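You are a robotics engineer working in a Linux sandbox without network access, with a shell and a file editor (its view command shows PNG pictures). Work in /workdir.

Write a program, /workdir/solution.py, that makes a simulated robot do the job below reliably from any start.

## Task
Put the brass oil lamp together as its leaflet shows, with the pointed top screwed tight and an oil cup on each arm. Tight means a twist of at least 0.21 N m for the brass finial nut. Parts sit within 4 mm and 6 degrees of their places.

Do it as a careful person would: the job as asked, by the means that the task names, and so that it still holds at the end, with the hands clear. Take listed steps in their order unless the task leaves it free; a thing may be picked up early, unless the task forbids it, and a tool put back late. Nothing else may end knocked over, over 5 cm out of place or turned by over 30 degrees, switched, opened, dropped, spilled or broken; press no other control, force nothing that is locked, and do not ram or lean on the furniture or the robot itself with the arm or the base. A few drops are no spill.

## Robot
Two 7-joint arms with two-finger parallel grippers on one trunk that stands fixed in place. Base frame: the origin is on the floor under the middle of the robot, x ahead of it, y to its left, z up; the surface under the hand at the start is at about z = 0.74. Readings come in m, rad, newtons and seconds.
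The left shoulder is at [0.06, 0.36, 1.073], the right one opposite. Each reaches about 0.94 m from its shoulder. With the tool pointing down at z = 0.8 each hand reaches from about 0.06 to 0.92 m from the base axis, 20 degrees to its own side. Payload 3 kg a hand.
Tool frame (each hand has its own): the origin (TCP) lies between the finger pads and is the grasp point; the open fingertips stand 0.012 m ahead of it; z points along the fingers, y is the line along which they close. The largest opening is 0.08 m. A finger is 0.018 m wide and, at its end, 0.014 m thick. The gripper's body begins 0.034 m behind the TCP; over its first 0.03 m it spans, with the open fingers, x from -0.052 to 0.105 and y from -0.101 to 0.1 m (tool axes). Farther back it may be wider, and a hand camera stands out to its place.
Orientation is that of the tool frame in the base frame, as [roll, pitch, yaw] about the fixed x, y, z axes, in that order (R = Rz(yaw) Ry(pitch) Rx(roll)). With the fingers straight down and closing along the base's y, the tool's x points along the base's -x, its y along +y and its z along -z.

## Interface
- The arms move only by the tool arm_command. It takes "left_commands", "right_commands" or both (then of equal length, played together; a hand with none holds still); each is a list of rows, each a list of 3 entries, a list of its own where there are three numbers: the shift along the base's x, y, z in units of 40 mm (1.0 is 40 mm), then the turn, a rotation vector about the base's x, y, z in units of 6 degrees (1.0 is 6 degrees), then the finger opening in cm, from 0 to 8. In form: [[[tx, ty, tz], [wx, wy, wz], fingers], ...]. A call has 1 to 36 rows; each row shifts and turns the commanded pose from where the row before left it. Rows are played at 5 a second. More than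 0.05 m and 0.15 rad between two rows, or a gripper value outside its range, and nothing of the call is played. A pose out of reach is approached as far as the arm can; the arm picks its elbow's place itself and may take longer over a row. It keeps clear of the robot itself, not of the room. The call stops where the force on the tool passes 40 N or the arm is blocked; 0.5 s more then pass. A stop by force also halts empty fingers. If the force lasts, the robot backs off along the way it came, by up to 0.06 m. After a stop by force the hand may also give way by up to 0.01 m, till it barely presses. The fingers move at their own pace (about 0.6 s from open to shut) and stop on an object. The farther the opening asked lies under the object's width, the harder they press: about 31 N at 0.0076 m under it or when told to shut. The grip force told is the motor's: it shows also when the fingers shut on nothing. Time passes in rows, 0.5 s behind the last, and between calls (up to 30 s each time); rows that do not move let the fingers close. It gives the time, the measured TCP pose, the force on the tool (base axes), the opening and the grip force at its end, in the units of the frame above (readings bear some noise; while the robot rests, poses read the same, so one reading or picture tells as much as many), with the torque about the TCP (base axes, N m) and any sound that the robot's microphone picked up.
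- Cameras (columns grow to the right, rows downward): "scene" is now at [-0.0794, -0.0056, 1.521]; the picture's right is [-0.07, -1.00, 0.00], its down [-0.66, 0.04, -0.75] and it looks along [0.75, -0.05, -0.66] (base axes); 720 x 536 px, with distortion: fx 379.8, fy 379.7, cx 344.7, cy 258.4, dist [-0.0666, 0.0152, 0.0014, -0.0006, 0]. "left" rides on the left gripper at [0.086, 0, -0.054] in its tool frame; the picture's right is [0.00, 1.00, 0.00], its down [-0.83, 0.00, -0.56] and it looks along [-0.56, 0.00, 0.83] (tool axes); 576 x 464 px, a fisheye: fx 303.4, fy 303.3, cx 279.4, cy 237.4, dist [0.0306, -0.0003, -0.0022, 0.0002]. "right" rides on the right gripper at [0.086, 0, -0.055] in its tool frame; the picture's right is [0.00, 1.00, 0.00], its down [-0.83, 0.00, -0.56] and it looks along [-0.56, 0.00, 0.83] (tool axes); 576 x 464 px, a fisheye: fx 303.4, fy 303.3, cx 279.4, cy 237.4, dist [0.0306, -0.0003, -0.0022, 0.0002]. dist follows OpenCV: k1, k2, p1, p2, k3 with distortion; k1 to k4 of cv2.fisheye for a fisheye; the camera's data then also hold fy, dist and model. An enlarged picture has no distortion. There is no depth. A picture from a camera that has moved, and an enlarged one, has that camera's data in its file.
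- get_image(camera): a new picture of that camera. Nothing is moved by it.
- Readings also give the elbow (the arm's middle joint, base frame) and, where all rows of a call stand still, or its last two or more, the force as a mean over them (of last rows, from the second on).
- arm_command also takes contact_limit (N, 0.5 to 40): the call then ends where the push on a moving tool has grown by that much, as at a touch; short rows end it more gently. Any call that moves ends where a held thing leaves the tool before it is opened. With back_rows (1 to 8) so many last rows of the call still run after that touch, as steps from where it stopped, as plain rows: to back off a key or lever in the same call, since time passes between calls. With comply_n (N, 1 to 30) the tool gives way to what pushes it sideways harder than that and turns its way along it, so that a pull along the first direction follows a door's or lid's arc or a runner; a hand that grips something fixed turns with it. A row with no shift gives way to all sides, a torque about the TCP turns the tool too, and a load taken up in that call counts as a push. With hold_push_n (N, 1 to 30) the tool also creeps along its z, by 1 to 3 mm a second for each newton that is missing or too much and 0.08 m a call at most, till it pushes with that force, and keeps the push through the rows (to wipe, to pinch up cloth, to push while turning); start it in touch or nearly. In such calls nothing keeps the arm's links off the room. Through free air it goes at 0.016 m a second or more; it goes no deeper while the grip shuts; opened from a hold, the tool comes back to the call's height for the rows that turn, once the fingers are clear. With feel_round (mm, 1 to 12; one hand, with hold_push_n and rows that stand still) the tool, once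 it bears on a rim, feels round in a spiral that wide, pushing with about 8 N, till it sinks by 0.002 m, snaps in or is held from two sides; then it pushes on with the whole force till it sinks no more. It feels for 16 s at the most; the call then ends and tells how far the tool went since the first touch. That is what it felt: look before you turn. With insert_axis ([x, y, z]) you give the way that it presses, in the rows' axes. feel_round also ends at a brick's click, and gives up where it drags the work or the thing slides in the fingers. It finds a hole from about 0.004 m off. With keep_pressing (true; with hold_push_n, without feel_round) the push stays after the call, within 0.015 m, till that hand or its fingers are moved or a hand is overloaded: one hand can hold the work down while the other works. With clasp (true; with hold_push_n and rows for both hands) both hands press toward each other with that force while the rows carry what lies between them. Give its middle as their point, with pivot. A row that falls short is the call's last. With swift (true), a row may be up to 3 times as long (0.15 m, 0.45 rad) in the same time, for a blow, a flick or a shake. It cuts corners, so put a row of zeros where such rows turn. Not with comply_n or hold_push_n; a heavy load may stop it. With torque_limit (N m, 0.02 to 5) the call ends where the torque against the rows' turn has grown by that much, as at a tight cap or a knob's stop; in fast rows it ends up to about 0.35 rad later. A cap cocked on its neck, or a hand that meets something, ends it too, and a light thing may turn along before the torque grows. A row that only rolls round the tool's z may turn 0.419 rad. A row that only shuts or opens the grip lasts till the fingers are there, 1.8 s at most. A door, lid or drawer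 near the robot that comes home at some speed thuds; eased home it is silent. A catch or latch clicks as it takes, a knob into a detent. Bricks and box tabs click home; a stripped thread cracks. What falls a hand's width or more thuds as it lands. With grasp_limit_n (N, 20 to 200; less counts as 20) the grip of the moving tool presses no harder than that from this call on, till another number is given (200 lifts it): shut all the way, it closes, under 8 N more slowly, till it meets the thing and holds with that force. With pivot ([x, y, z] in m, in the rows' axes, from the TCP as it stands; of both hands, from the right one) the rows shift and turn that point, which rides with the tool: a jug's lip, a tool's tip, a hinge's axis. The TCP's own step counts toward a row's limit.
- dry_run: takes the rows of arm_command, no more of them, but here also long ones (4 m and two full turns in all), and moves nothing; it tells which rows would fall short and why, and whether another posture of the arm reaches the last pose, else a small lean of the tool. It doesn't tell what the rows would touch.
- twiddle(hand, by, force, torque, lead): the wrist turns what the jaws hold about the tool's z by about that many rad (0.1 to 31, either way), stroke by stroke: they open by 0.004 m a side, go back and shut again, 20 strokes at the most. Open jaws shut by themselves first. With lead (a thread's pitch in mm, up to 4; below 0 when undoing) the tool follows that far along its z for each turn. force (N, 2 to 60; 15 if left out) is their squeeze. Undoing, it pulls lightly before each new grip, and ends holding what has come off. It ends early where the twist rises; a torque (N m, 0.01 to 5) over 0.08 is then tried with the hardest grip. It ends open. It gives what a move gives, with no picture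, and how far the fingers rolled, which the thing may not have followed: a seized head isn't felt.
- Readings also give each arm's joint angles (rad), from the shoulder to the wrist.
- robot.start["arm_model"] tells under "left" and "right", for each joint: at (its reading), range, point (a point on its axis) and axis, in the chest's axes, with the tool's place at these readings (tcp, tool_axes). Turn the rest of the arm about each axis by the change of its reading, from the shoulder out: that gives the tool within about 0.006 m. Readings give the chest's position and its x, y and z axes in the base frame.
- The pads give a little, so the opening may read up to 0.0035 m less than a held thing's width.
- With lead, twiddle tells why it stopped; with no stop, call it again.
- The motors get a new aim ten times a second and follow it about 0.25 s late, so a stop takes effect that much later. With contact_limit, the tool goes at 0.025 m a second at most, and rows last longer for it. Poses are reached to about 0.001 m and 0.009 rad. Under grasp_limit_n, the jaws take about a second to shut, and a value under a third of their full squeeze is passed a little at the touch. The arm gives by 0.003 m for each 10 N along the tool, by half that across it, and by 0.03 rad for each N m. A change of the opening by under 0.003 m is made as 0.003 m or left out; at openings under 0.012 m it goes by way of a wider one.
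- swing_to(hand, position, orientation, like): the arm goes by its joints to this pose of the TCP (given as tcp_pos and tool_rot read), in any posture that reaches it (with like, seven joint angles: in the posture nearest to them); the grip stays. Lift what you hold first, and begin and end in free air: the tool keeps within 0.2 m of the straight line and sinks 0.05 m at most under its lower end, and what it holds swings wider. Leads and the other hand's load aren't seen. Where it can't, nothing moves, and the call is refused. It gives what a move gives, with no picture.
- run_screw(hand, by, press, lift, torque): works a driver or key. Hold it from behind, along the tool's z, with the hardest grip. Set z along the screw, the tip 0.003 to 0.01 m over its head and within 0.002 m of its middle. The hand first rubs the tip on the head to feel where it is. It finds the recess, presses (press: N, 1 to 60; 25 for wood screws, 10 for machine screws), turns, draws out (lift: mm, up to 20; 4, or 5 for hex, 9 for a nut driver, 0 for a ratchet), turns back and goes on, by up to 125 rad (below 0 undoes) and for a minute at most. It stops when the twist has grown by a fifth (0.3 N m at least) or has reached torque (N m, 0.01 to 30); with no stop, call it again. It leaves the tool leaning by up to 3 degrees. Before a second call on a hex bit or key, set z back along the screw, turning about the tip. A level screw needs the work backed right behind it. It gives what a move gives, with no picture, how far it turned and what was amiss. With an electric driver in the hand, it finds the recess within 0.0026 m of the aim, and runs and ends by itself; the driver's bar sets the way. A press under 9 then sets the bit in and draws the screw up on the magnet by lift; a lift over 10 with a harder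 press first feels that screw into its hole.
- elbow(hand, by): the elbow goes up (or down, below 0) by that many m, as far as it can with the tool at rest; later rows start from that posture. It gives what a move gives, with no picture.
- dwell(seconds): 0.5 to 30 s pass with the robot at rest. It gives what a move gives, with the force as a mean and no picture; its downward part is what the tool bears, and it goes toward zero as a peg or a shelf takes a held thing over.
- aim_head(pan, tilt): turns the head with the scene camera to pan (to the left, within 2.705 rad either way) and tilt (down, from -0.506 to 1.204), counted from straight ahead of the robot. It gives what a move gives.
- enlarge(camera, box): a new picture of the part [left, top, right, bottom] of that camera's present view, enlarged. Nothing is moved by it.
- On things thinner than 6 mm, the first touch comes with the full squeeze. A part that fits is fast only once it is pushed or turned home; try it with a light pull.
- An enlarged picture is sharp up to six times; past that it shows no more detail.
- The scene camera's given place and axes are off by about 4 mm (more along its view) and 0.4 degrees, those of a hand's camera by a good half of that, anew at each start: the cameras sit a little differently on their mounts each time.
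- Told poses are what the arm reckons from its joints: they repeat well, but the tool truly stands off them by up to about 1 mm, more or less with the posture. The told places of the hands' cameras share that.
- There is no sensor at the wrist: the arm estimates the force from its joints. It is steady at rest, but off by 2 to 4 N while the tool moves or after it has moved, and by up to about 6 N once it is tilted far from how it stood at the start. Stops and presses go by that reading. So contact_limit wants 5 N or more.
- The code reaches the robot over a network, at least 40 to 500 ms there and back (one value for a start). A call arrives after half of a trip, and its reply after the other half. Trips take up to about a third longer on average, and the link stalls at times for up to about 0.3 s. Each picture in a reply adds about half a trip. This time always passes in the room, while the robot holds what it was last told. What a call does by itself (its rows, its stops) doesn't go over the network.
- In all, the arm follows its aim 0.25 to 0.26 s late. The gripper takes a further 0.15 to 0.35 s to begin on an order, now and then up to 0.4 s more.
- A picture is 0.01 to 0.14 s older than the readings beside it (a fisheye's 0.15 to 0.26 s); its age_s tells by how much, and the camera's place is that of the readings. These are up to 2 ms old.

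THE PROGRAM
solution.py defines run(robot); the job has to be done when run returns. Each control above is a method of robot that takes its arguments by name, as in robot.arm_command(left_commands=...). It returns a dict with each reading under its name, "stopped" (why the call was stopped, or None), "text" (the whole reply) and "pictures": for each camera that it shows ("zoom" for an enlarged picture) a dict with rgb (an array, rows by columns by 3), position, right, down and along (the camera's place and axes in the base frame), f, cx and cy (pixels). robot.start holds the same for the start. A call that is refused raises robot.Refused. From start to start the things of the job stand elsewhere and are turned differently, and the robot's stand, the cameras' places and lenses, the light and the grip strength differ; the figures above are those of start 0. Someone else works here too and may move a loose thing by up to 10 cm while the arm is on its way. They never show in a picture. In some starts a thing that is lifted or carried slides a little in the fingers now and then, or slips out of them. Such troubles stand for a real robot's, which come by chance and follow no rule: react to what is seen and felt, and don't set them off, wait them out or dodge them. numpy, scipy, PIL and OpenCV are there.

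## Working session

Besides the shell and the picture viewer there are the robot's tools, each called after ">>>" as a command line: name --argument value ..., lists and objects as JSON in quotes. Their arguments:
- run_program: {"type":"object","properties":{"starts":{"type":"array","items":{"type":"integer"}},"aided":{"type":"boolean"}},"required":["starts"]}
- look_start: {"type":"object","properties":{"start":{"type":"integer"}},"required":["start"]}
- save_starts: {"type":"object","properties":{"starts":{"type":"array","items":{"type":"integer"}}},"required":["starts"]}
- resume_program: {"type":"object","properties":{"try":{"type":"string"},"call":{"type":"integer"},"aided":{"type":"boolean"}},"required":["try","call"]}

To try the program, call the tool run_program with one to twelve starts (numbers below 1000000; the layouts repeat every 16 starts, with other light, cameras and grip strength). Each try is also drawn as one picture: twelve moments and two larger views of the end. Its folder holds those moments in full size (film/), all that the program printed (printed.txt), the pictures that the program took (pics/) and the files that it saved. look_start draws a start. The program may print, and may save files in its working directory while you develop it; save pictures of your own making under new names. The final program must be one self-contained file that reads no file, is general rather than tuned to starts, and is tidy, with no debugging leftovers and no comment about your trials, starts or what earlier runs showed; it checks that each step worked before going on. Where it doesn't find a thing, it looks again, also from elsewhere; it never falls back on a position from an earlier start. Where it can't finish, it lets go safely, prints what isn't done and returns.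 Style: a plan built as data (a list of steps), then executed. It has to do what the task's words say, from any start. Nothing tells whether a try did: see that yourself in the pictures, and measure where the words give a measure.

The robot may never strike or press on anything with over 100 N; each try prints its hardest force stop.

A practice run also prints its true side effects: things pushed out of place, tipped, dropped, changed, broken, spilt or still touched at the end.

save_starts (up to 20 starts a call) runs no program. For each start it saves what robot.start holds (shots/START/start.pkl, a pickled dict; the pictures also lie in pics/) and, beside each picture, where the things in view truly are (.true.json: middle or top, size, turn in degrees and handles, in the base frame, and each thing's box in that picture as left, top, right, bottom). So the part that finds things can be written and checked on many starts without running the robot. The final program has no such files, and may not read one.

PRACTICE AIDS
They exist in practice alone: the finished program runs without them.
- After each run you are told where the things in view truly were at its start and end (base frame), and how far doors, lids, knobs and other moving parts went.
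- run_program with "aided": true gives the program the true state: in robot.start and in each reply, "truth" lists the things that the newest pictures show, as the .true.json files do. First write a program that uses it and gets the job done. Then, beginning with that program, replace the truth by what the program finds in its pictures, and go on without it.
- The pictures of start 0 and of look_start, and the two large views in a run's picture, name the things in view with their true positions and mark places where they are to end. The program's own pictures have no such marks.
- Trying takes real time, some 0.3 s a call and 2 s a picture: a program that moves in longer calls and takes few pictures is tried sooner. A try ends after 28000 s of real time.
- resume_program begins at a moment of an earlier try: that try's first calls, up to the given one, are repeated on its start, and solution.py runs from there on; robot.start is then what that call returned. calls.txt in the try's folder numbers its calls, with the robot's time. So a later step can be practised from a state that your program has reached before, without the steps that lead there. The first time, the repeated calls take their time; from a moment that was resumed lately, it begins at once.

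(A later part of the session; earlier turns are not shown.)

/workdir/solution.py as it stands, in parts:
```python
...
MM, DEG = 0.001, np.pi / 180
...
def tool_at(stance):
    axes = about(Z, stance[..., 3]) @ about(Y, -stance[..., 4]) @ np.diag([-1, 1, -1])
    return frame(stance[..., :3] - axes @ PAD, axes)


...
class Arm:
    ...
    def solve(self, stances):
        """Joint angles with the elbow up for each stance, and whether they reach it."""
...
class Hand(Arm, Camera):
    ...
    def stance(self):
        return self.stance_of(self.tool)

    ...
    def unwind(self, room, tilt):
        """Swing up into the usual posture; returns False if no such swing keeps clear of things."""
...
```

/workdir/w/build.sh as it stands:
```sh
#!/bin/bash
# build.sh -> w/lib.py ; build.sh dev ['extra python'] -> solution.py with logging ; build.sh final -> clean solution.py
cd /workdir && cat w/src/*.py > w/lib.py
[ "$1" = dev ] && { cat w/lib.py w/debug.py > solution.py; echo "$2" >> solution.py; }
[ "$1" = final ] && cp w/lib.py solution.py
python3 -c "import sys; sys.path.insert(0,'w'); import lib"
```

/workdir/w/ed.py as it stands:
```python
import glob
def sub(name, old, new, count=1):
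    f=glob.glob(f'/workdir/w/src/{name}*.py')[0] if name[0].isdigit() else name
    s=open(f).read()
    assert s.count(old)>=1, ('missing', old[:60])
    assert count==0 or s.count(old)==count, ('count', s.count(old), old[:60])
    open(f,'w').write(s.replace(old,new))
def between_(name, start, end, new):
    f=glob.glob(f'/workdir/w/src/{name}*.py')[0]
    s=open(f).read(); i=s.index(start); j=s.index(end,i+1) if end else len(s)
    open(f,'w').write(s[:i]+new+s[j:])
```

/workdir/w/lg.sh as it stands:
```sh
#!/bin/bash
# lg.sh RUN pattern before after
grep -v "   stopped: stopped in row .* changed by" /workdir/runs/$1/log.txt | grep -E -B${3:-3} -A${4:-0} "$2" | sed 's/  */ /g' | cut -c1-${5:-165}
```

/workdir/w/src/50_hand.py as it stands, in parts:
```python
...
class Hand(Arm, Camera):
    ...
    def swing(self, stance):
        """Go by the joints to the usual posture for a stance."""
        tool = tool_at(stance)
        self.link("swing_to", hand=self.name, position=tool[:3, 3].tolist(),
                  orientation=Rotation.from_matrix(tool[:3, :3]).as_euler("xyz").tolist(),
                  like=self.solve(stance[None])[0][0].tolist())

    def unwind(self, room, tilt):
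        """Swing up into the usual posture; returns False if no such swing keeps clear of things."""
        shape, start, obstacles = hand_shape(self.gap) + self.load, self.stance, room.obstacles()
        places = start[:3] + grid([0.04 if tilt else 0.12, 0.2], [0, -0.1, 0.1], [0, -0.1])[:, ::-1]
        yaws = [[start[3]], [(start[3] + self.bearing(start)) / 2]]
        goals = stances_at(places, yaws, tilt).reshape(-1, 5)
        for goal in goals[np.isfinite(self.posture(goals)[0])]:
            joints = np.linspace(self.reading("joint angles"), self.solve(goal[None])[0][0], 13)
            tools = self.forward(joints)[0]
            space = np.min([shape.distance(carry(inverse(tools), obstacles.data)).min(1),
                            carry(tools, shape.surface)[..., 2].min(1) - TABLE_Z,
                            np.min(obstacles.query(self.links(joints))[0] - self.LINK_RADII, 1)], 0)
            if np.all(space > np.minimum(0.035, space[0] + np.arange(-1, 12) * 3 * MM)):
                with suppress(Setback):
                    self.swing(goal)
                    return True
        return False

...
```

```bash
cd /workdir; w/lg.sh 040_start2 '## Setback' 4 5 190 | grep -v SETBACK; grep -c "out of reach.*joint" runs/040*/log.txt; cd w; python3 - <<'E'
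from ed import *
sub('50','''                self.swing(goal)
                return True
''','''                with suppress(Setback):
                    self.swing(goal)
                    return True
''')
E
./build.sh; sed -n '/def drift/,/def way_out/p' src/50_hand.py; sed -n '/def travel/,/def see_load/p' src/50_hand.py; sed -n '/def park/,/def survey/p' src/80_skills.py
```

```text
 605.2 c196 p2 move r (0.5724 0.1128 0.8152 y227 t-39.8) off [-0.1 0.6 0.4] F [ 1.6 2.4 -0.1] gap 0.05 q [ 0.3 0.8 0.3 1.7 -2.1 0. -1.5]
 607.1 c197 p2 move r (0.5851 0.1260 0.7918 y228 t-39.8) off [-0.3 -0.5 -0. ] F [1.2 0.6 2.2] gap 0.05
 609.2 c198 p2 move r (0.5724 0.1130 0.8245 y228 t-40.2) off [-0.1 0.8 -0.3] F [ 3.1 1.3 -1.4] gap 0.05
 609.2 c198 p2 ## Setback swing_to was refused: it found no way there; nothing moved
 613.4 c199 p2 SWING_TO right [ 0.7 0.6 0. 1.6 -0. 1. -3.2]
 613.4 c199 p2 DID unwind True {'tilt': 0} (0.5723 0.1133 0.9446 y228 t-0.0)
 623.0 c201 p2 move r (0.3594 -0.5595 1.0813 y-30 t-0.1) off [-0.6 0.5 1.3] F [ 0.1 2.1 -2. ] gap 0.05 q [-0.3 -0.6 -0.3 2.6 -0.2 1.1 0.1]
 624.0 c202 p2 ELBOW right 0.014241094715045968 [-0.3 -0.6 -0.3 2.6 -0.2 1.1 0.1]
 625.4 c203 p2 SWING_TO right [-0.5 -0.6 -0.1 2.6 -0. 1.1 -0. ]
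runs/040_start2/log.txt:1
runs/040_start7/log.txt:1
    def drift(self):
        """How far each joint has drifted from its angle in the usual posture."""
        return np.abs(self.reading("joint angles") - self.solve(self.stance[None])[0][0])

    @property
    def wrist_over(self):
        """Whether the wrist has turned over on passing its straight position."""
        joints = self.reading("joint angles")
        return joints[WRIST] < 0 and abs(joints[FOREARM]) > 80 * DEG

    def swing(self, stance):
        """Go by the joints to the usual posture for a stance."""
        tool = tool_at(stance)
        self.link("swing_to", hand=self.name, position=tool[:3, 3].tolist(),
                  orientation=Rotation.from_matrix(tool[:3, :3]).as_euler("xyz").tolist(),
                  like=self.solve(stance[None])[0][0].tolist())

    def unwind(self, room, tilt):
        """Swing up into the usual posture; returns False if no such swing keeps clear of things."""
        shape, start, obstacles = hand_shape(self.gap) + self.load, self.stance, room.obstacles()
        places = start[:3] + grid([0.04 if tilt else 0.12, 0.2], [0, -0.1, 0.1], [0, -0.1])[:, ::-1]
        yaws = [[start[3]], [(start[3] + self.bearing(start)) / 2]]
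        goals = stances_at(places, yaws, tilt).reshape(-1, 5)
        for goal in goals[np.isfinite(self.posture(goals)[0])]:
            joints = np.linspace(self.reading("joint angles"), self.solve(goal[None])[0][0], 13)
            tools = self.forward(joints)[0]
            space = np.min([shape.distance(carry(inverse(tools), obstacles.data)).min(1),
                            carry(tools, shape.surface)[..., 2].min(1) - TABLE_Z,
                            np.min(obstacles.query(self.links(joints))[0] - self.LINK_RADII, 1)], 0)
            if np.all(space > np.minimum(0.035, space[0] + np.arange(-1, 12) * 3 * MM)):
                with suppress(Setback):
                    self.swing(goal)
                    return True
        return False

    def raise_elbow(self):
        """Bring a sagging elbow back up to where the arm's model has it."""
        usual = self.forward(self.solve(self.stance[None])[0])[1][0, 3]
        drift = usual - self.reading("elbow")
        if length(drift) > 0.04 and drift[2] > 4 * MM:
            self.link("elbow", hand=self.name, by=float(drift[2]) + 0.01)

    def way_out(self, stance, obstacles):
    def travel(self, goal, room):
        """Go to a stance, unwinding the arm where its wrist turns over or a joint comes to its end."""
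        def set_out():
            self.move(*self.free_way(goal, room), pace=BRISK, slop=0.012)
            self.raise_elbow()

        self.raise_elbow()
        if self.wrist_over:
            self.unwind(room, tilt=0)
        try:
            set_out()
        except FallenShort:
            self.unwind(room, tilt=0)
            set_out()
        if self.wrist_over and self.drift[FOREARM] > 35 * DEG and self.unwind(room, tilt=goal[4]):
            set_out()

    def see_load(self, view):
    def park(self, *hands):
        for hand in hands:
            if length(hand.stance - hand.berth) > 0.03:
                hand.travel(hand.berth, self.room)
            if hand.drift[UPPER_ARM] > 0.15:
                hand.swing(hand.berth)

    def go(self, hand, stance):
        self.park(*(other for other in self.hands if other is not hand))
        if hand.drift[UPPER_ARM] > 90 * DEG and not hand.held:
            self.park(hand)
        hand.travel(stance, self.room)

    def survey(self, wanted=None):
```

```bash
cd /workdir/w; python3 - <<'E'
from ed import *
between_('50','    def swing(self, stance):','    def unwind(','''    def swing(self, stance):
        """Go by the joints to the usual posture for a stance; returns whether the robot found a way."""
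        tool = tool_at(stance)
        with suppress(Setback):
            self.link("swing_to", hand=self.name, position=tool[:3, 3].tolist(),
                      orientation=Rotation.from_matrix(tool[:3, :3]).as_euler("xyz").tolist(),
                      like=self.solve(stance[None])[0][0].tolist())
            return True
        return False

''')
sub('50','''            if np.all(space > np.minimum(0.035, space[0] + np.arange(-1, 12) * 3 * MM)):
                with suppress(Setback):
                    self.swing(goal)
                    return True
''','''            wanted = np.minimum(0.035, space[0] + np.arange(-1, 12) * 3 * MM)
            if np.all(space > wanted) and self.swing(goal):
                return True
''')
E
cd ..; w/build.sh final; python3 -m pyflakes solution.py 2>&1 | head; grep -n -i -E "DEV|pickle|open\(.*['\"]|truth|untwist|swing_up|\.twist\b" solution.py; cd w; timeout 200 python3 mock.py 2 | cut -c1-200
```

```text
python3.13: No module named pyflakes
956:    def develop(self, picture):
963:        return self.develop(self.link("get_image", camera=self.name)["pictures"][self.name])
971:    def develop(self, picture):
972:        view = super().develop(picture)
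983:        return self.develop(self.link("enlarge", camera=self.name, box=box)["pictures"]["zoom"])
997:        self.first_view = self.develop(start["pictures"][side])
1020:    def develop(self, picture):
1021:        view = super().develop(picture)
2 OK 33s LAMP [ .71 -.11]; RE finial
```

>>> run_program --starts '[5018,5019,5020,5021,5022,5023,5024,5025,5026,5027,5028,5042]'

```text
start 5018: the program ran to its end; ended at 949 s after 343 calls; force stops 0; side effects: none; picture: runs/041_start5018/film.png
truly, at the start (base frame, m): brass lamp foot middle [0.76, -0.094, 0.859], turned -177.0 degrees; brass bell collar middle [0.681, 0.274, 0.753], turned 115.0 degrees; brass drip dish middle [0.848, 0.086, 0.753], turned -94.0 degrees; brass vase stem middle [0.621, 0.055, 0.765], turned 138.0 degrees; copper ball bead middle [0.886, 0.21, 0.753], turned -52.0 degrees; five-armed brass bracket middle [0.854, -0.279, 0.752], turned 78.0 degrees; copper reel stem middle [0.743, 0.178, 0.756], turned 152.0 degrees; brass oil cup middle [0.549, -0.124, 0.755], turned -101.0 degrees; brass oil cup middle [0.543, -0.369, 0.755], turned 65.0 degrees; brass oil cup middle [0.584, -0.529, 0.755], turned 40.0 degrees; brass oil cup middle [0.73, -0.523, 0.755], turned -117.0 degrees; brass oil cup middle [0.691, -0.389, 0.755], turned 174.0 degrees; brass finial nut middle [0.631, 0.168, 0.752], turned -150.0 degrees; drilled cup rail middle [0.62, -0.281, 0.747], turned -90.0 degrees
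truly, at the end (base frame, m): brass lamp foot middle [0.678, -0.031, 0.859], turned -174.0 degrees; brass bell collar middle [0.678, -0.031, 0.795], turned 85.0 degrees; brass drip dish middle [0.679, -0.032, 0.821], turned -124.0 degrees; brass vase stem middle [0.678, -0.031, 0.859], turned 125.0 degrees; copper ball bead middle [0.679, -0.031, 0.897], turned -82.0 degrees; five-armed brass bracket middle [0.673, -0.034, 0.922], turned 114.0 degrees; copper reel stem middle [0.679, -0.031, 0.95], turned 107.0 degrees; brass oil cup middle [0.71, 0.023, 0.926], turned 154.0 degrees; brass oil cup middle [0.739, -0.043, 0.926], turned 63.0 degrees; brass oil cup middle [0.686, -0.093, 0.926], turned -20.0 degrees; brass oil cup middle [0.622, -0.057, 0.926], turned -57.0 degrees; brass oil cup middle [0.638, 0.014, 0.926], turned -96.0 degrees; brass finial nut middle [0.678, -0.031, 0.992], turned -28.0 degrees
Next: find the lamp's foot.
Next: put the bell collar on the rod.
Next: put the drip dish on the rod.
Next: put the vase stem on the rod.
Next: put the ball bead on the rod.
Next: draw the lamp within easy reach.
Next: put the bracket on the rod.
Next: put the reel stem on the rod.
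Next: put the finial on the rod.
Next: screw the finial tight.
Next: put oil cup 1 on its arm.
Next: put oil cup 2 on its arm.
Next: put oil cup 3 on its arm.
Next: put oil cup 4 on its arm.
Next: put oil cup 5 on its arm.
Next: stand back and check the lamp.
The lamp is assembled.

start 5019: the program ran to its end; ended at 1060 s after 377 calls; force stops 0; side effects: none; picture: runs/041_start5019/film.png
truly, at the start (base frame, m): brass lamp foot middle [0.754, 0.063, 0.859], turned 173.0 degrees; brass bell collar middle [0.55, 0.095, 0.753], turned 93.0 degrees; brass drip dish middle [0.918, 0.229, 0.753], turned -106.0 degrees; brass vase stem middle [0.652, 0.179, 0.765], turned -144.0 degrees; copper ball bead middle [0.726, 0.217, 0.753], turned -56.0 degrees; five-armed brass bracket middle [0.739, -0.113, 0.752], turned 3.0 degrees; copper reel stem middle [0.664, 0.296, 0.756], turned -46.0 degrees; brass oil cup middle [0.623, 0.021, 0.758], turned -179.0 degrees; brass oil cup middle [0.638, 0.094, 0.755], turned 12.0 degrees; brass oil cup middle [0.55, 0.003, 0.755], turned -33.0 degrees; brass oil cup middle [0.754, -0.309, 0.755], turned 92.0 degrees; brass oil cup middle [0.543, -0.284, 0.755], turned -67.0 degrees; brass finial nut middle [0.741, 0.428, 0.752], turned -158.0 degrees; drilled cup rail middle [0.626, -0.123, 0.747], turned -89.0 degrees
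truly, at the end (base frame, m): brass lamp foot middle [0.72, 0.18, 0.859], turned 175.0 degrees; brass drip dish middle [0.721, 0.179, 0.821], turned -139.0 degrees; brass vase stem middle [0.72, 0.181, 0.859], turned -88.0 degrees; copper ball bead middle [0.72, 0.179, 0.897], turned -70.0 degrees; five-armed brass bracket middle [0.72, 0.186, 0.922], turned 9.0 degrees; copper reel stem middle [0.72, 0.18, 0.95], turned -69.0 degrees; brass oil cup middle [0.764, 0.136, 0.926], turned 151.0 degrees; brass oil cup middle [0.711, 0.241, 0.926], turned 164.0 degrees; brass oil cup middle [0.776, 0.208, 0.926], turned -32.0 degrees; brass oil cup middle [0.693, 0.125, 0.926], turned 137.0 degrees; brass oil cup middle [0.659, 0.19, 0.926], turned -52.0 degrees; brass finial nut middle [0.72, 0.18, 0.992], turned 22.0 degrees
Next: find the lamp's foot.
Next: put the bell collar on the rod.
Next: put the drip dish on the rod.
Next: put the vase stem on the rod.
Next: put the ball bead on the rod.
Next: draw the lamp within easy reach.
Next: put the bracket on the rod.
Next: put the reel stem on the rod.
Next: put the finial on the rod.
Next: screw the finial tight.
Next: put oil cup 1 on its arm.
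Next: put oil cup 2 on its arm.
Next: put oil cup 3 on its arm.
Setback: the oil cup slipped out of the fingers.
Next: put oil cup 3 on its arm.
Next: put oil cup 4 on its arm.
Next: put oil cup 5 on its arm.
Next: stand back and check the lamp.
The lamp is assembled.

start 5020: the program ran to its end; ended at 2961 s after 1036 calls; force stops 0; side effects: none; picture: runs/041_start5020/film.png
truly, at the start (base frame, m): brass lamp foot middle [0.735, -0.005, 0.859], turned 179.0 degrees; brass bell collar middle [0.591, 0.066, 0.753], turned -140.0 degrees; brass drip dish middle [0.819, 0.167, 0.753], turned 89.0 degrees; brass vase stem middle [0.623, 0.162, 0.765], turned -149.0 degrees; copper ball bead middle [0.868, 0.274, 0.753], turned 55.0 degrees; five-armed brass bracket middle [0.757, -0.261, 0.752], turned -34.0 degrees; copper reel stem middle [0.729, 0.211, 0.756], turned 88.0 degrees; brass oil cup middle [0.712, 0.108, 0.755], turned 96.0 degrees; brass oil cup middle [0.542, -0.264, 0.755], turned 167.0 degrees; brass oil cup middle [0.553, -0.2, 0.755], turned -175.0 degrees; brass oil cup middle [0.616, -0.24, 0.758], turned 180.0 degrees; brass oil cup middle [0.846, -0.067, 0.755], turned -8.0 degrees; brass finial nut middle [0.551, 0.226, 0.752], turned -169.0 degrees; drilled cup rail middle [0.617, -0.168, 0.747], turned -90.0 degrees
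truly, at the end (base frame, m): brass lamp foot middle [0.814, 0.148, 0.859], turned -176.0 degrees; brass bell collar middle [0.814, 0.147, 0.795], turned -137.0 degrees; brass drip dish middle [0.814, 0.147, 0.821], turned 117.0 degrees; brass vase stem middle [0.814, 0.147, 0.859], turned -157.0 degrees; five-armed brass bracket middle [0.812, 0.153, 0.922], turned 15.0 degrees; copper reel stem middle [0.813, 0.148, 0.95], turned 69.0 degrees; brass oil cup middle [0.613, 0.212, 0.755], turned 108.0 degrees; brass oil cup middle [0.798, 0.208, 0.926], turned 152.0 degrees; brass oil cup middle [0.613, 0.087, 0.755], turned 127.0 degrees; brass oil cup middle [0.752, 0.151, 0.926], turned -135.0 degrees; brass oil cup middle [0.792, 0.089, 0.926], turned 22.0 degrees; brass finial nut middle [0.814, 0.148, 0.992], turned 132.0 degrees
Next: find the lamp's foot.
Next: put the bell collar on the rod.
Next: put the drip dish on the rod.
Next: put the vase stem on the rod.
Next: put the ball bead on the rod.
Next: draw the lamp within easy reach.
Next: put the bracket on the rod.
Next: put the reel stem on the rod.
Next: put the finial on the rod.
Next: screw the finial tight.
Next: put oil cup 1 on its arm.
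Next: put oil cup 2 on its arm.
Next: put oil cup 3 on its arm.
Next: put oil cup 4 on its arm.
Setback: no grasp of the oil cup suits its place.
Next: put oil cup 4 on its arm.
Setback: no grasp of the oil cup suits its place.
Next: put oil cup 4 on its arm.
Setback: no grasp of the oil cup suits its place.
Next: put oil cup 4 on its arm.
Setback: no grasp of the oil cup suits its place.
Next: put oil cup 4 on its arm.
Setback: no grasp of the oil cup suits its place.
Next: put oil cup 4 on its arm.
Setback: no grasp of the oil cup suits its place.
Not done: put oil cup 4 on its arm; put oil cup 5 on its arm; stand back and check the lamp.

start 5021: the program ran to its end; ended at 964 s after 332 calls; force stops 0; side effects: none; picture: runs/041_start5021/film.png
truly, at the start (base frame, m): brass lamp foot middle [0.776, -0.076, 0.859], turned 92.0 degrees; brass bell collar middle [0.643, -0.019, 0.753], turned -49.0 degrees; brass drip dish middle [0.87, 0.144, 0.753], turned 110.0 degrees; brass vase stem middle [0.578, 0.204, 0.765], turned 60.0 degrees; copper ball bead middle [0.716, 0.164, 0.753], turned 142.0 degrees; five-armed brass bracket middle [0.758, -0.252, 0.752], turned -70.0 degrees; copper reel stem middle [0.867, 0.301, 0.756], turned 92.0 degrees; brass oil cup middle [0.591, 0.06, 0.755], turned -1.0 degrees; brass oil cup middle [0.567, -0.021, 0.755], turned -158.0 degrees; brass oil cup middle [0.62, -0.262, 0.758], turned 177.0 degrees; brass oil cup middle [0.537, -0.317, 0.755], turned -45.0 degrees; brass oil cup middle [0.74, -0.386, 0.755], turned 64.0 degrees; brass finial nut middle [0.691, 0.284, 0.752], turned 146.0 degrees; drilled cup rail middle [0.62, -0.262, 0.747], turned -93.0 degrees
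truly, at the end (base frame, m): brass lamp foot middle [0.699, -0.016, 0.859], turned 92.0 degrees; brass bell collar middle [0.699, -0.016, 0.795], turned -36.0 degrees; brass drip dish middle [0.699, -0.016, 0.821], turned 93.0 degrees; brass vase stem middle [0.699, -0.015, 0.859], turned 37.0 degrees; copper ball bead middle [0.699, -0.015, 0.897], turned 104.0 degrees; five-armed brass bracket middle [0.703, -0.01, 0.922], turned -36.0 degrees; copper reel stem middle [0.699, -0.015, 0.95], turned 83.0 degrees; brass oil cup middle [0.663, 0.035, 0.926], turned -16.0 degrees; brass oil cup middle [0.698, -0.078, 0.926], turned -98.0 degrees; brass oil cup middle [0.758, -0.035, 0.926], turned 102.0 degrees; brass oil cup middle [0.736, 0.034, 0.926], turned -136.0 degrees; brass oil cup middle [0.64, -0.034, 0.926], turned 79.0 degrees; brass finial nut middle [0.699, -0.016, 0.992], turned 152.0 degrees
Next: find the lamp's foot.
Next: put the bell collar on the rod.
Next: put the drip dish on the rod.
Next: put the vase stem on the rod.
Next: put the ball bead on the rod.
Next: draw the lamp within easy reach.
Next: put the bracket on the rod.
Next: put the reel stem on the rod.
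Next: put the finial on the rod.
Next: screw the finial tight.
Next: put oil cup 1 on its arm.
Next: put oil cup 2 on its arm.
Next: put oil cup 3 on its arm.
Next: put oil cup 4 on its arm.
Next: put oil cup 5 on its arm.
Next: stand back and check the lamp.
The lamp is assembled.

start 5022: the program ran to its end; ended at 894 s after 332 calls; force stops 0; side effects: none; picture: runs/041_start5022/film.png
truly, at the start (base frame, m): brass lamp foot middle [0.781, -0.105, 0.859], turned 90.0 degrees; brass bell collar middle [0.674, 0.255, 0.753], turned 117.0 degrees; brass drip dish middle [0.655, 0.083, 0.753], turned 87.0 degrees; brass vase stem middle [0.786, 0.008, 0.765], turned -15.0 degrees; copper ball bead middle [0.843, 0.156, 0.753], turned 11.0 degrees; five-armed brass bracket middle [0.745, -0.307, 0.752], turned -95.0 degrees; copper reel stem middle [0.681, -0.157, 0.756], turned 78.0 degrees; brass oil cup middle [0.674, -0.085, 0.755], turned -6.0 degrees; brass oil cup middle [0.604, -0.095, 0.755], turned 74.0 degrees; brass oil cup middle [0.56, -0.281, 0.755], turned -5.0 degrees; brass oil cup middle [0.547, -0.431, 0.755], turned 53.0 degrees; brass oil cup middle [0.793, -0.434, 0.755], turned -160.0 degrees; brass finial nut middle [0.748, 0.237, 0.752], turned 137.0 degrees; drilled cup rail middle [0.62, -0.331, 0.747], turned -90.0 degrees
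truly, at the end (base frame, m): brass lamp foot middle [0.742, 0.046, 0.859], turned 95.0 degrees; brass bell collar middle [0.742, 0.046, 0.795], turned 117.0 degrees; brass drip dish middle [0.743, 0.046, 0.821], turned 68.0 degrees; brass vase stem middle [0.742, 0.046, 0.859], turned 7.0 degrees; copper ball bead middle [0.743, 0.046, 0.897], turned -8.0 degrees; five-armed brass bracket middle [0.749, 0.049, 0.922], turned -60.0 degrees; copper reel stem middle [0.743, 0.046, 0.95], turned 121.0 degrees; brass oil cup middle [0.681, 0.053, 0.926], turned -55.0 degrees; brass oil cup middle [0.731, 0.107, 0.926], turned 44.0 degrees; brass oil cup middle [0.797, 0.077, 0.926], turned -94.0 degrees; brass oil cup middle [0.717, -0.01, 0.926], turned 98.0 degrees; brass oil cup middle [0.789, 0.004, 0.926], turned -85.0 degrees; brass finial nut middle [0.742, 0.046, 0.992], turned 134.0 degrees
Next: find the lamp's foot.
Next: put the bell collar on the rod.
Next: put the drip dish on the rod.
Next: put the vase stem on the rod.
Next: put the ball bead on the rod.
Next: draw the lamp within easy reach.
Next: put the bracket on the rod.
Next: put the reel stem on the rod.
Setback: the fingers did not get hold of the reel stem.
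Next: put the reel stem on the rod.
Next: put the finial on the rod.
Next: screw the finial tight.
Next: put oil cup 1 on its arm.
Next: put oil cup 2 on its arm.
Next: put oil cup 3 on its arm.
Next: put oil cup 4 on its arm.
Next: put oil cup 5 on its arm.
Next: stand back and check the lamp.
The lamp is assembled.

start 5023: the program ran to its end; ended at 934 s after 338 calls; force stops 0; side effects: none; picture: runs/041_start5023/film.png
truly, at the start (base frame, m): brass lamp foot middle [0.744, -0.075, 0.859], turned 84.0 degrees; brass bell collar middle [0.686, 0.07, 0.753], turned 89.0 degrees; brass drip dish middle [0.891, 0.125, 0.753], turned -160.0 degrees; brass vase stem middle [0.591, 0.143, 0.765], turned 0.0 degrees; copper ball bead middle [0.724, 0.25, 0.753], turned -122.0 degrees; five-armed brass bracket middle [0.761, -0.342, 0.752], turned -173.0 degrees; copper reel stem middle [0.811, 0.284, 0.756], turned 12.0 degrees; brass oil cup middle [0.723, -0.194, 0.755], turned -158.0 degrees; brass oil cup middle [0.86, -0.228, 0.755], turned 175.0 degrees; brass oil cup middle [0.632, -0.224, 0.758], turned 179.0 degrees; brass oil cup middle [0.554, -0.085, 0.755], turned 27.0 degrees; brass oil cup middle [0.617, -0.441, 0.755], turned 86.0 degrees; brass finial nut middle [0.766, 0.089, 0.752], turned 117.0 degrees; drilled cup rail middle [0.632, -0.224, 0.747], turned -91.0 degrees
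truly, at the end (base frame, m): brass lamp foot middle [0.744, -0.075, 0.859], turned 84.0 degrees; brass bell collar middle [0.743, -0.075, 0.795], turned -173.0 degrees; brass drip dish middle [0.744, -0.075, 0.821], turned 142.0 degrees; brass vase stem middle [0.745, -0.075, 0.859], turned -23.0 degrees; copper ball bead middle [0.744, -0.075, 0.897], turned -139.0 degrees; five-armed brass bracket middle [0.745, -0.081, 0.922], turned -172.0 degrees; copper reel stem middle [0.745, -0.075, 0.95], turned -24.0 degrees; brass oil cup middle [0.774, -0.021, 0.926], turned 16.0 degrees; brass oil cup middle [0.805, -0.086, 0.926], turned -50.0 degrees; brass oil cup middle [0.688, -0.101, 0.926], turned 119.0 degrees; brass oil cup middle [0.701, -0.03, 0.926], turned 12.0 degrees; brass oil cup middle [0.753, -0.136, 0.926], turned 85.0 degrees; brass finial nut middle [0.744, -0.075, 0.992], turned 12.0 degrees
Next: find the lamp's foot.
Next: put the bell collar on the rod.
Setback: the bell collar slipped out of the fingers.
Next: put the bell collar on the rod.
Next: put the drip dish on the rod.
Next: put the vase stem on the rod.
Next: put the ball bead on the rod.
Next: draw the lamp within easy reach.
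Next: put the bracket on the rod.
Next: put the reel stem on the rod.
Next: put the finial on the rod.
Next: screw the finial tight.
Next: put oil cup 1 on its arm.
Next: put oil cup 2 on its arm.
Next: put oil cup 3 on its arm.
Next: put oil cup 4 on its arm.
Next: put oil cup 5 on its arm.
Next: stand back and check the lamp.
The lamp is assembled.

start 5024: the program ran to its end; ended at 892 s after 325 calls; force stops 0; side effects: none; picture: runs/041_start5024/film.png
truly, at the start (base frame, m): brass lamp foot middle [0.765, -0.045, 0.859], turned 180.0 degrees; brass bell collar middle [0.699, 0.067, 0.753], turned 27.0 degrees; brass drip dish middle [0.831, 0.13, 0.753], turned -160.0 degrees; brass vase stem middle [0.592, 0.187, 0.765], turned -59.0 degrees; copper ball bead middle [0.86, 0.305, 0.753], turned -3.0 degrees; five-armed brass bracket middle [0.775, -0.241, 0.752], turned -25.0 degrees; copper reel stem middle [0.549, 0.253, 0.756], turned 105.0 degrees; brass oil cup middle [0.61, -0.003, 0.755], turned -160.0 degrees; brass oil cup middle [0.555, -0.342, 0.755], turned 90.0 degrees; brass oil cup middle [0.549, -0.123, 0.755], turned 147.0 degrees; brass oil cup middle [0.616, -0.492, 0.755], turned -25.0 degrees; brass oil cup middle [0.729, -0.399, 0.755], turned 37.0 degrees; brass finial nut middle [0.562, 0.325, 0.752], turned 144.0 degrees; drilled cup rail middle [0.62, -0.231, 0.747], turned -90.0 degrees
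truly, at the end (base frame, m): brass lamp foot middle [0.695, 0.109, 0.859], turned -178.0 degrees; brass drip dish middle [0.694, 0.109, 0.821], turned -170.0 degrees; brass vase stem middle [0.694, 0.11, 0.859], turned -66.0 degrees; copper ball bead middle [0.694, 0.11, 0.897], turned -21.0 degrees; five-armed brass bracket middle [0.696, 0.116, 0.922], turned -10.0 degrees; copper reel stem middle [0.695, 0.109, 0.95], turned 91.0 degrees; brass oil cup middle [0.756, 0.118, 0.926], turned -40.0 degrees; brass oil cup middle [0.722, 0.054, 0.926], turned 150.0 degrees; brass oil cup middle [0.705, 0.17, 0.926], turned -140.0 degrees; brass oil cup middle [0.65, 0.066, 0.926], turned 20.0 degrees; brass oil cup middle [0.64, 0.138, 0.926], turned 128.0 degrees; brass finial nut middle [0.695, 0.109, 0.992], turned -32.0 degrees
Next: find the lamp's foot.
Next: put the bell collar on the rod.
Next: put the drip dish on the rod.
Next: put the vase stem on the rod.
Next: put the ball bead on the rod.
Next: draw the lamp within easy reach.
Next: put the bracket on the rod.
Next: put the reel stem on the rod.
Next: put the finial on the rod.
Next: screw the finial tight.
Next: put oil cup 1 on its arm.
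Next: put oil cup 2 on its arm.
Next: put oil cup 3 on its arm.
Next: put oil cup 4 on its arm.
Next: put oil cup 5 on its arm.
Next: stand back and check the lamp.
The lamp is assembled.

start 5025: the program ran to its end; ended at 1046 s after 370 calls; force stops 0; side effects: none; picture: runs/041_start5025/film.png
truly, at the start (base frame, m): brass lamp foot middle [0.765, -0.045, 0.859], turned 180.0 degrees; brass bell collar middle [0.656, 0.246, 0.753], turned 101.0 degrees; brass drip dish middle [0.708, 0.106, 0.753], turned 173.0 degrees; brass vase stem middle [0.681, 0.317, 0.765], turned 48.0 degrees; copper ball bead middle [0.669, 0.005, 0.753], turned -92.0 degrees; five-armed brass bracket middle [0.837, -0.305, 0.752], turned -174.0 degrees; copper reel stem middle [0.875, 0.041, 0.756], turned -26.0 degrees; brass oil cup middle [0.573, 0.028, 0.755], turned -89.0 degrees; brass oil cup middle [0.725, -0.171, 0.755], turned -155.0 degrees; brass oil cup middle [0.721, -0.318, 0.755], turned 79.0 degrees; brass oil cup middle [0.546, -0.199, 0.755], turned -120.0 degrees; brass oil cup middle [0.628, -0.459, 0.755], turned -153.0 degrees; brass finial nut middle [0.82, 0.222, 0.752], turned 78.0 degrees; drilled cup rail middle [0.62, -0.231, 0.747], turned -90.0 degrees
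truly, at the end (base frame, m): brass lamp foot middle [0.692, 0.029, 0.859], turned -177.0 degrees; brass bell collar middle [0.692, 0.028, 0.795], turned 115.0 degrees; brass drip dish middle [0.693, 0.029, 0.821], turned 145.0 degrees; brass vase stem middle [0.692, 0.03, 0.859], turned 23.0 degrees; copper ball bead middle [0.692, 0.03, 0.897], turned -96.0 degrees; five-armed brass bracket middle [0.697, 0.026, 0.922], turned -127.0 degrees; copper reel stem middle [0.692, 0.029, 0.95], turned -22.0 degrees; brass oil cup middle [0.742, -0.008, 0.926], turned -29.0 degrees; brass oil cup middle [0.675, 0.089, 0.926], turned -140.0 degrees; brass oil cup middle [0.672, -0.029, 0.926], turned 139.0 degrees; brass oil cup middle [0.743, 0.065, 0.926], turned -90.0 degrees; brass oil cup middle [0.631, 0.031, 0.926], turned -79.0 degrees; brass finial nut middle [0.692, 0.029, 0.992], turned -3.0 degrees
Next: find the lamp's foot.
Next: put the bell collar on the rod.
Setback: the fingers did not get hold of the bell collar.
Next: put the bell collar on the rod.
Next: put the drip dish on the rod.
Next: put the vase stem on the rod.
Next: put the ball bead on the rod.
Next: draw the lamp within easy reach.
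Next: put the bracket on the rod.
Next: put the reel stem on the rod.
Next: put the finial on the rod.
Next: screw the finial tight.
Next: put oil cup 1 on its arm.
Next: put oil cup 2 on its arm.
Next: put oil cup 3 on its arm.
Next: put oil cup 4 on its arm.
Next: put oil cup 5 on its arm.
Next: stand back and check the lamp.
The lamp is assembled.

start 5026: the program ran to its end; ended at 1321 s after 479 calls; force stops 0; side effects: none; picture: runs/041_start5026/film.png
truly, at the start (base frame, m): brass lamp foot middle [0.793, -0.156, 0.859], turned 135.0 degrees; brass bell collar middle [0.413, 0.009, 0.753], turned 126.0 degrees; brass drip dish middle [0.747, 0.081, 0.753], turned 55.0 degrees; brass vase stem middle [0.502, -0.103, 0.765], turned 166.0 degrees; copper ball bead middle [0.628, -0.185, 0.753], turned -16.0 degrees; five-armed brass bracket middle [0.918, -0.284, 0.752], turned 64.0 degrees; copper reel stem middle [0.604, -0.086, 0.756], turned 130.0 degrees; brass oil cup middle [0.78, -0.426, 0.755], turned -119.0 degrees; brass oil cup middle [0.686, -0.365, 0.755], turned 15.0 degrees; brass oil cup middle [0.814, -0.361, 0.758], turned -135.0 degrees; brass oil cup middle [0.648, -0.298, 0.755], turned -70.0 degrees; brass oil cup middle [0.838, -0.481, 0.755], turned 16.0 degrees; brass finial nut middle [0.638, 0.232, 0.752], turned 135.0 degrees
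truly, at the end (base frame, m): brass lamp foot middle [0.649, 0.036, 0.859], turned 132.0 degrees; brass bell collar middle [0.649, 0.036, 0.795], turned 109.0 degrees; brass drip dish middle [0.649, 0.036, 0.821], turned 49.0 degrees; brass vase stem middle [0.649, 0.036, 0.859], turned 169.0 degrees; copper ball bead middle [0.649, 0.036, 0.897], turned 142.0 degrees; five-armed brass bracket middle [0.643, 0.036, 0.922], turned 85.0 degrees; copper reel stem middle [0.649, 0.036, 0.95], turned 108.0 degrees; brass oil cup middle [0.702, 0.068, 0.926], turned -21.0 degrees; brass oil cup middle [0.696, -0.005, 0.926], turned -60.0 degrees; brass oil cup middle [0.588, 0.042, 0.926], turned -120.0 degrees; brass oil cup middle [0.635, 0.096, 0.926], turned -69.0 degrees; brass oil cup middle [0.624, -0.021, 0.926], turned 60.0 degrees; brass finial nut middle [0.649, 0.036, 0.992], turned 130.0 degrees
Next: find the lamp's foot.
Next: put the bell collar on the rod.
Next: put the drip dish on the rod.
Next: put the vase stem on the rod.
Next: put the ball bead on the rod.
Setback: the ball bead slipped out of the fingers.
Next: put the ball bead on the rod.
Next: draw the lamp within easy reach.
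Next: put the bracket on the rod.
Next: put the reel stem on the rod.
Next: put the finial on the rod.
Next: screw the finial tight.
Next: put oil cup 1 on its arm.
Next: put oil cup 2 on its arm.
Setback: the oil cup slipped out of the fingers.
Next: put oil cup 2 on its arm.
Next: put oil cup 3 on its arm.
Next: put oil cup 4 on its arm.
Setback: the oil cup slipped out of the fingers.
Next: put oil cup 4 on its arm.
Next: put oil cup 5 on its arm.
Next: stand back and check the lamp.
The lamp is assembled.

start 5027: the program ran to its end; ended at 901 s after 335 calls; force stops 0; side effects: none; picture: runs/041_start5027/film.png
truly, at the start (base frame, m): brass lamp foot middle [0.794, -0.063, 0.859], turned -174.0 degrees; brass bell collar middle [0.551, -0.005, 0.753], turned 16.0 degrees; brass drip dish middle [0.782, 0.113, 0.753], turned 60.0 degrees; brass vase stem middle [0.653, 0.258, 0.765], turned -46.0 degrees; copper ball bead middle [0.786, 0.249, 0.753], turned -13.0 degrees; five-armed brass bracket middle [0.845, -0.272, 0.752], turned 101.0 degrees; copper reel stem middle [0.622, 0.116, 0.756], turned 163.0 degrees; brass oil cup middle [0.556, -0.111, 0.755], turned -98.0 degrees; brass oil cup middle [0.668, -0.462, 0.755], turned 86.0 degrees; brass oil cup middle [0.631, 0.013, 0.755], turned 28.0 degrees; brass oil cup middle [0.553, -0.386, 0.755], turned -87.0 degrees; brass oil cup middle [0.548, -0.18, 0.755], turned 60.0 degrees; brass finial nut middle [0.654, 0.185, 0.752], turned 176.0 degrees; drilled cup rail middle [0.62, -0.231, 0.747], turned -90.0 degrees
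truly, at the end (base frame, m): brass lamp foot middle [0.745, -0.094, 0.859], turned -170.0 degrees; brass bell collar middle [0.745, -0.094, 0.795], turned 15.0 degrees; brass drip dish middle [0.745, -0.093, 0.821], turned 57.0 degrees; brass vase stem middle [0.744, -0.095, 0.859], turned -53.0 degrees; copper ball bead middle [0.745, -0.095, 0.897], turned -50.0 degrees; five-armed brass bracket middle [0.745, -0.101, 0.922], turned 179.0 degrees; copper reel stem middle [0.745, -0.094, 0.95], turned 148.0 degrees; brass oil cup middle [0.71, -0.043, 0.926], turned -39.0 degrees; brass oil cup middle [0.803, -0.115, 0.926], turned 130.0 degrees; brass oil cup middle [0.783, -0.045, 0.926], turned -17.0 degrees; brass oil cup middle [0.686, -0.112, 0.926], turned -72.0 degrees; brass oil cup middle [0.744, -0.156, 0.926], turned 91.0 degrees; brass finial nut middle [0.745, -0.094, 0.992], turned 104.0 degrees
Next: find the lamp's foot.
Next: put the bell collar on the rod.
Next: put the drip dish on the rod.
Next: put the vase stem on the rod.
Next: put the ball bead on the rod.
Next: draw the lamp within easy reach.
Next: put the bracket on the rod.
Next: put the reel stem on the rod.
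Next: put the finial on the rod.
Next: screw the finial tight.
Next: put oil cup 1 on its arm.
Next: put oil cup 2 on its arm.
Next: put oil cup 3 on its arm.
Next: put oil cup 4 on its arm.
Next: put oil cup 5 on its arm.
Next: stand back and check the lamp.
The lamp is assembled.

start 5028: the program ran to its end; ended at 1048 s after 375 calls; force stops 0; side effects: none; picture: runs/041_start5028/film.png
truly, at the start (base frame, m): brass lamp foot middle [0.8, -0.068, 0.859], turned -87.0 degrees; brass bell collar middle [0.731, 0.056, 0.753], turned 44.0 degrees; brass drip dish middle [0.87, 0.107, 0.753], turned 31.0 degrees; brass vase stem middle [0.781, 0.267, 0.765], turned 104.0 degrees; copper ball bead middle [0.571, -0.036, 0.753], turned 160.0 degrees; five-armed brass bracket middle [0.763, -0.312, 0.752], turned -121.0 degrees; copper reel stem middle [0.565, 0.287, 0.756], turned -60.0 degrees; brass oil cup middle [0.588, 0.094, 0.755], turned 10.0 degrees; brass oil cup middle [0.61, -0.168, 0.758], turned -179.0 degrees; brass oil cup middle [0.541, -0.191, 0.755], turned -179.0 degrees; brass oil cup middle [0.558, -0.449, 0.755], turned -170.0 degrees; brass oil cup middle [0.712, -0.458, 0.755], turned -84.0 degrees; brass finial nut middle [0.713, 0.235, 0.752], turned 111.0 degrees; drilled cup rail middle [0.611, -0.24, 0.747], turned -89.0 degrees
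truly, at the end (base frame, m): brass lamp foot middle [0.732, -0.085, 0.859], turned -86.0 degrees; brass bell collar middle [0.731, -0.086, 0.795], turned 68.0 degrees; brass drip dish middle [0.732, -0.085, 0.821], turned 23.0 degrees; brass vase stem middle [0.732, -0.085, 0.859], turned 63.0 degrees; copper ball bead middle [0.733, -0.085, 0.897], turned 167.0 degrees; five-armed brass bracket middle [0.736, -0.08, 0.922], turned -33.0 degrees; copper reel stem middle [0.732, -0.085, 0.95], turned -74.0 degrees; brass oil cup middle [0.674, -0.107, 0.926], turned -44.0 degrees; brass oil cup middle [0.793, -0.102, 0.926], turned 120.0 degrees; brass oil cup middle [0.735, -0.148, 0.926], turned -103.0 degrees; brass oil cup middle [0.694, -0.037, 0.926], turned -95.0 degrees; brass oil cup middle [0.766, -0.034, 0.926], turned -70.0 degrees; brass finial nut middle [0.732, -0.085, 0.992], turned 13.0 degrees
Next: find the lamp's foot.
Next: put the bell collar on the rod.
Next: put the drip dish on the rod.
Next: put the vase stem on the rod.
Next: put the ball bead on the rod.
Next: draw the lamp within easy reach.
Next: put the bracket on the rod.
Next: put the reel stem on the rod.
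Next: put the finial on the rod.
Next: screw the finial tight.
Next: put oil cup 1 on its arm.
Next: put oil cup 2 on its arm.
Setback: the cup does not go into its socket.
Next: put oil cup 2 on its arm.
Next: put oil cup 3 on its arm.
Next: put oil cup 4 on its arm.
Next: put oil cup 5 on its arm.
Next: stand back and check the lamp.
The lamp is assembled.

start 5042: the program ran to its end; ended at 1004 s after 402 calls; force stops 0; side effects: none; picture: runs/041_start5042/film.png
truly, at the start (base frame, m): brass lamp foot middle [0.792, -0.156, 0.859], turned 135.0 degrees; brass bell collar middle [0.413, 0.009, 0.753], turned 126.0 degrees; brass drip dish middle [0.747, 0.081, 0.753], turned 55.0 degrees; brass vase stem middle [0.502, -0.103, 0.765], turned 166.0 degrees; copper ball bead middle [0.628, -0.185, 0.753], turned -16.0 degrees; five-armed brass bracket middle [0.918, -0.284, 0.752], turned 64.0 degrees; copper reel stem middle [0.604, -0.086, 0.756], turned 130.0 degrees; brass oil cup middle [0.78, -0.426, 0.755], turned -119.0 degrees; brass oil cup middle [0.686, -0.365, 0.755], turned 15.0 degrees; brass oil cup middle [0.814, -0.361, 0.758], turned -135.0 degrees; brass oil cup middle [0.648, -0.298, 0.755], turned -70.0 degrees; brass oil cup middle [0.838, -0.481, 0.755], turned 16.0 degrees; brass finial nut middle [0.638, 0.232, 0.752], turned 135.0 degrees; drilled cup rail middle [0.814, -0.361, 0.747], turned -45.0 degrees
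truly, at the end (base frame, m): brass lamp foot middle [0.715, -0.115, 0.859], turned 137.0 degrees; brass bell collar middle [0.715, -0.115, 0.795], turned 100.0 degrees; brass drip dish middle [0.715, -0.115, 0.821], turned 55.0 degrees; brass vase stem middle [0.714, -0.115, 0.859], turned 166.0 degrees; copper ball bead middle [0.715, -0.114, 0.897], turned -37.0 degrees; five-armed brass bracket middle [0.709, -0.116, 0.922], turned 104.0 degrees; copper reel stem middle [0.714, -0.115, 0.95], turned 145.0 degrees; brass oil cup middle [0.826, -0.334, 0.752], turned -164.0 degrees; brass oil cup middle [0.711, -0.176, 0.926], turned -15.0 degrees; brass oil cup middle [0.683, -0.062, 0.926], turned -170.0 degrees; brass oil cup middle [0.773, -0.138, 0.926], turned -85.0 degrees; brass oil cup middle [0.655, -0.129, 0.926], turned 45.0 degrees; brass finial nut middle [0.715, -0.115, 0.992], turned 109.0 degrees
Next: find the lamp's foot.
Next: put the bell collar on the rod.
Next: put the drip dish on the rod.
Next: put the vase stem on the rod.
Next: put the ball bead on the rod.
Next: draw the lamp within easy reach.
Next: put the bracket on the rod.
Next: put the reel stem on the rod.
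Next: put the finial on the rod.
Next: screw the finial tight.
Next: put oil cup 1 on its arm.
Next: put oil cup 2 on its arm.
Next: put oil cup 3 on its arm.
Setback: the oil cup slipped out of the fingers.
Next: put oil cup 3 on its arm.
Next: put oil cup 4 on its arm.
Next: put oil cup 5 on its arm.
Setback: the fingers did not get hold of the oil cup.
Next: put oil cup 5 on its arm.
Setback: the oil cup is out of reach.
Next: put oil cup 5 on its arm.
Setback: the oil cup is out of reach.
Next: put oil cup 5 on its arm.
Setback: the oil cup is out of reach.
Next: put oil cup 5 on its arm.
Setback: the oil cup is out of reach.
Next: put oil cup 5 on its arm.
Setback: the oil cup is out of reach.
Not done: put oil cup 5 on its arm; stand back and check the lamp.
```

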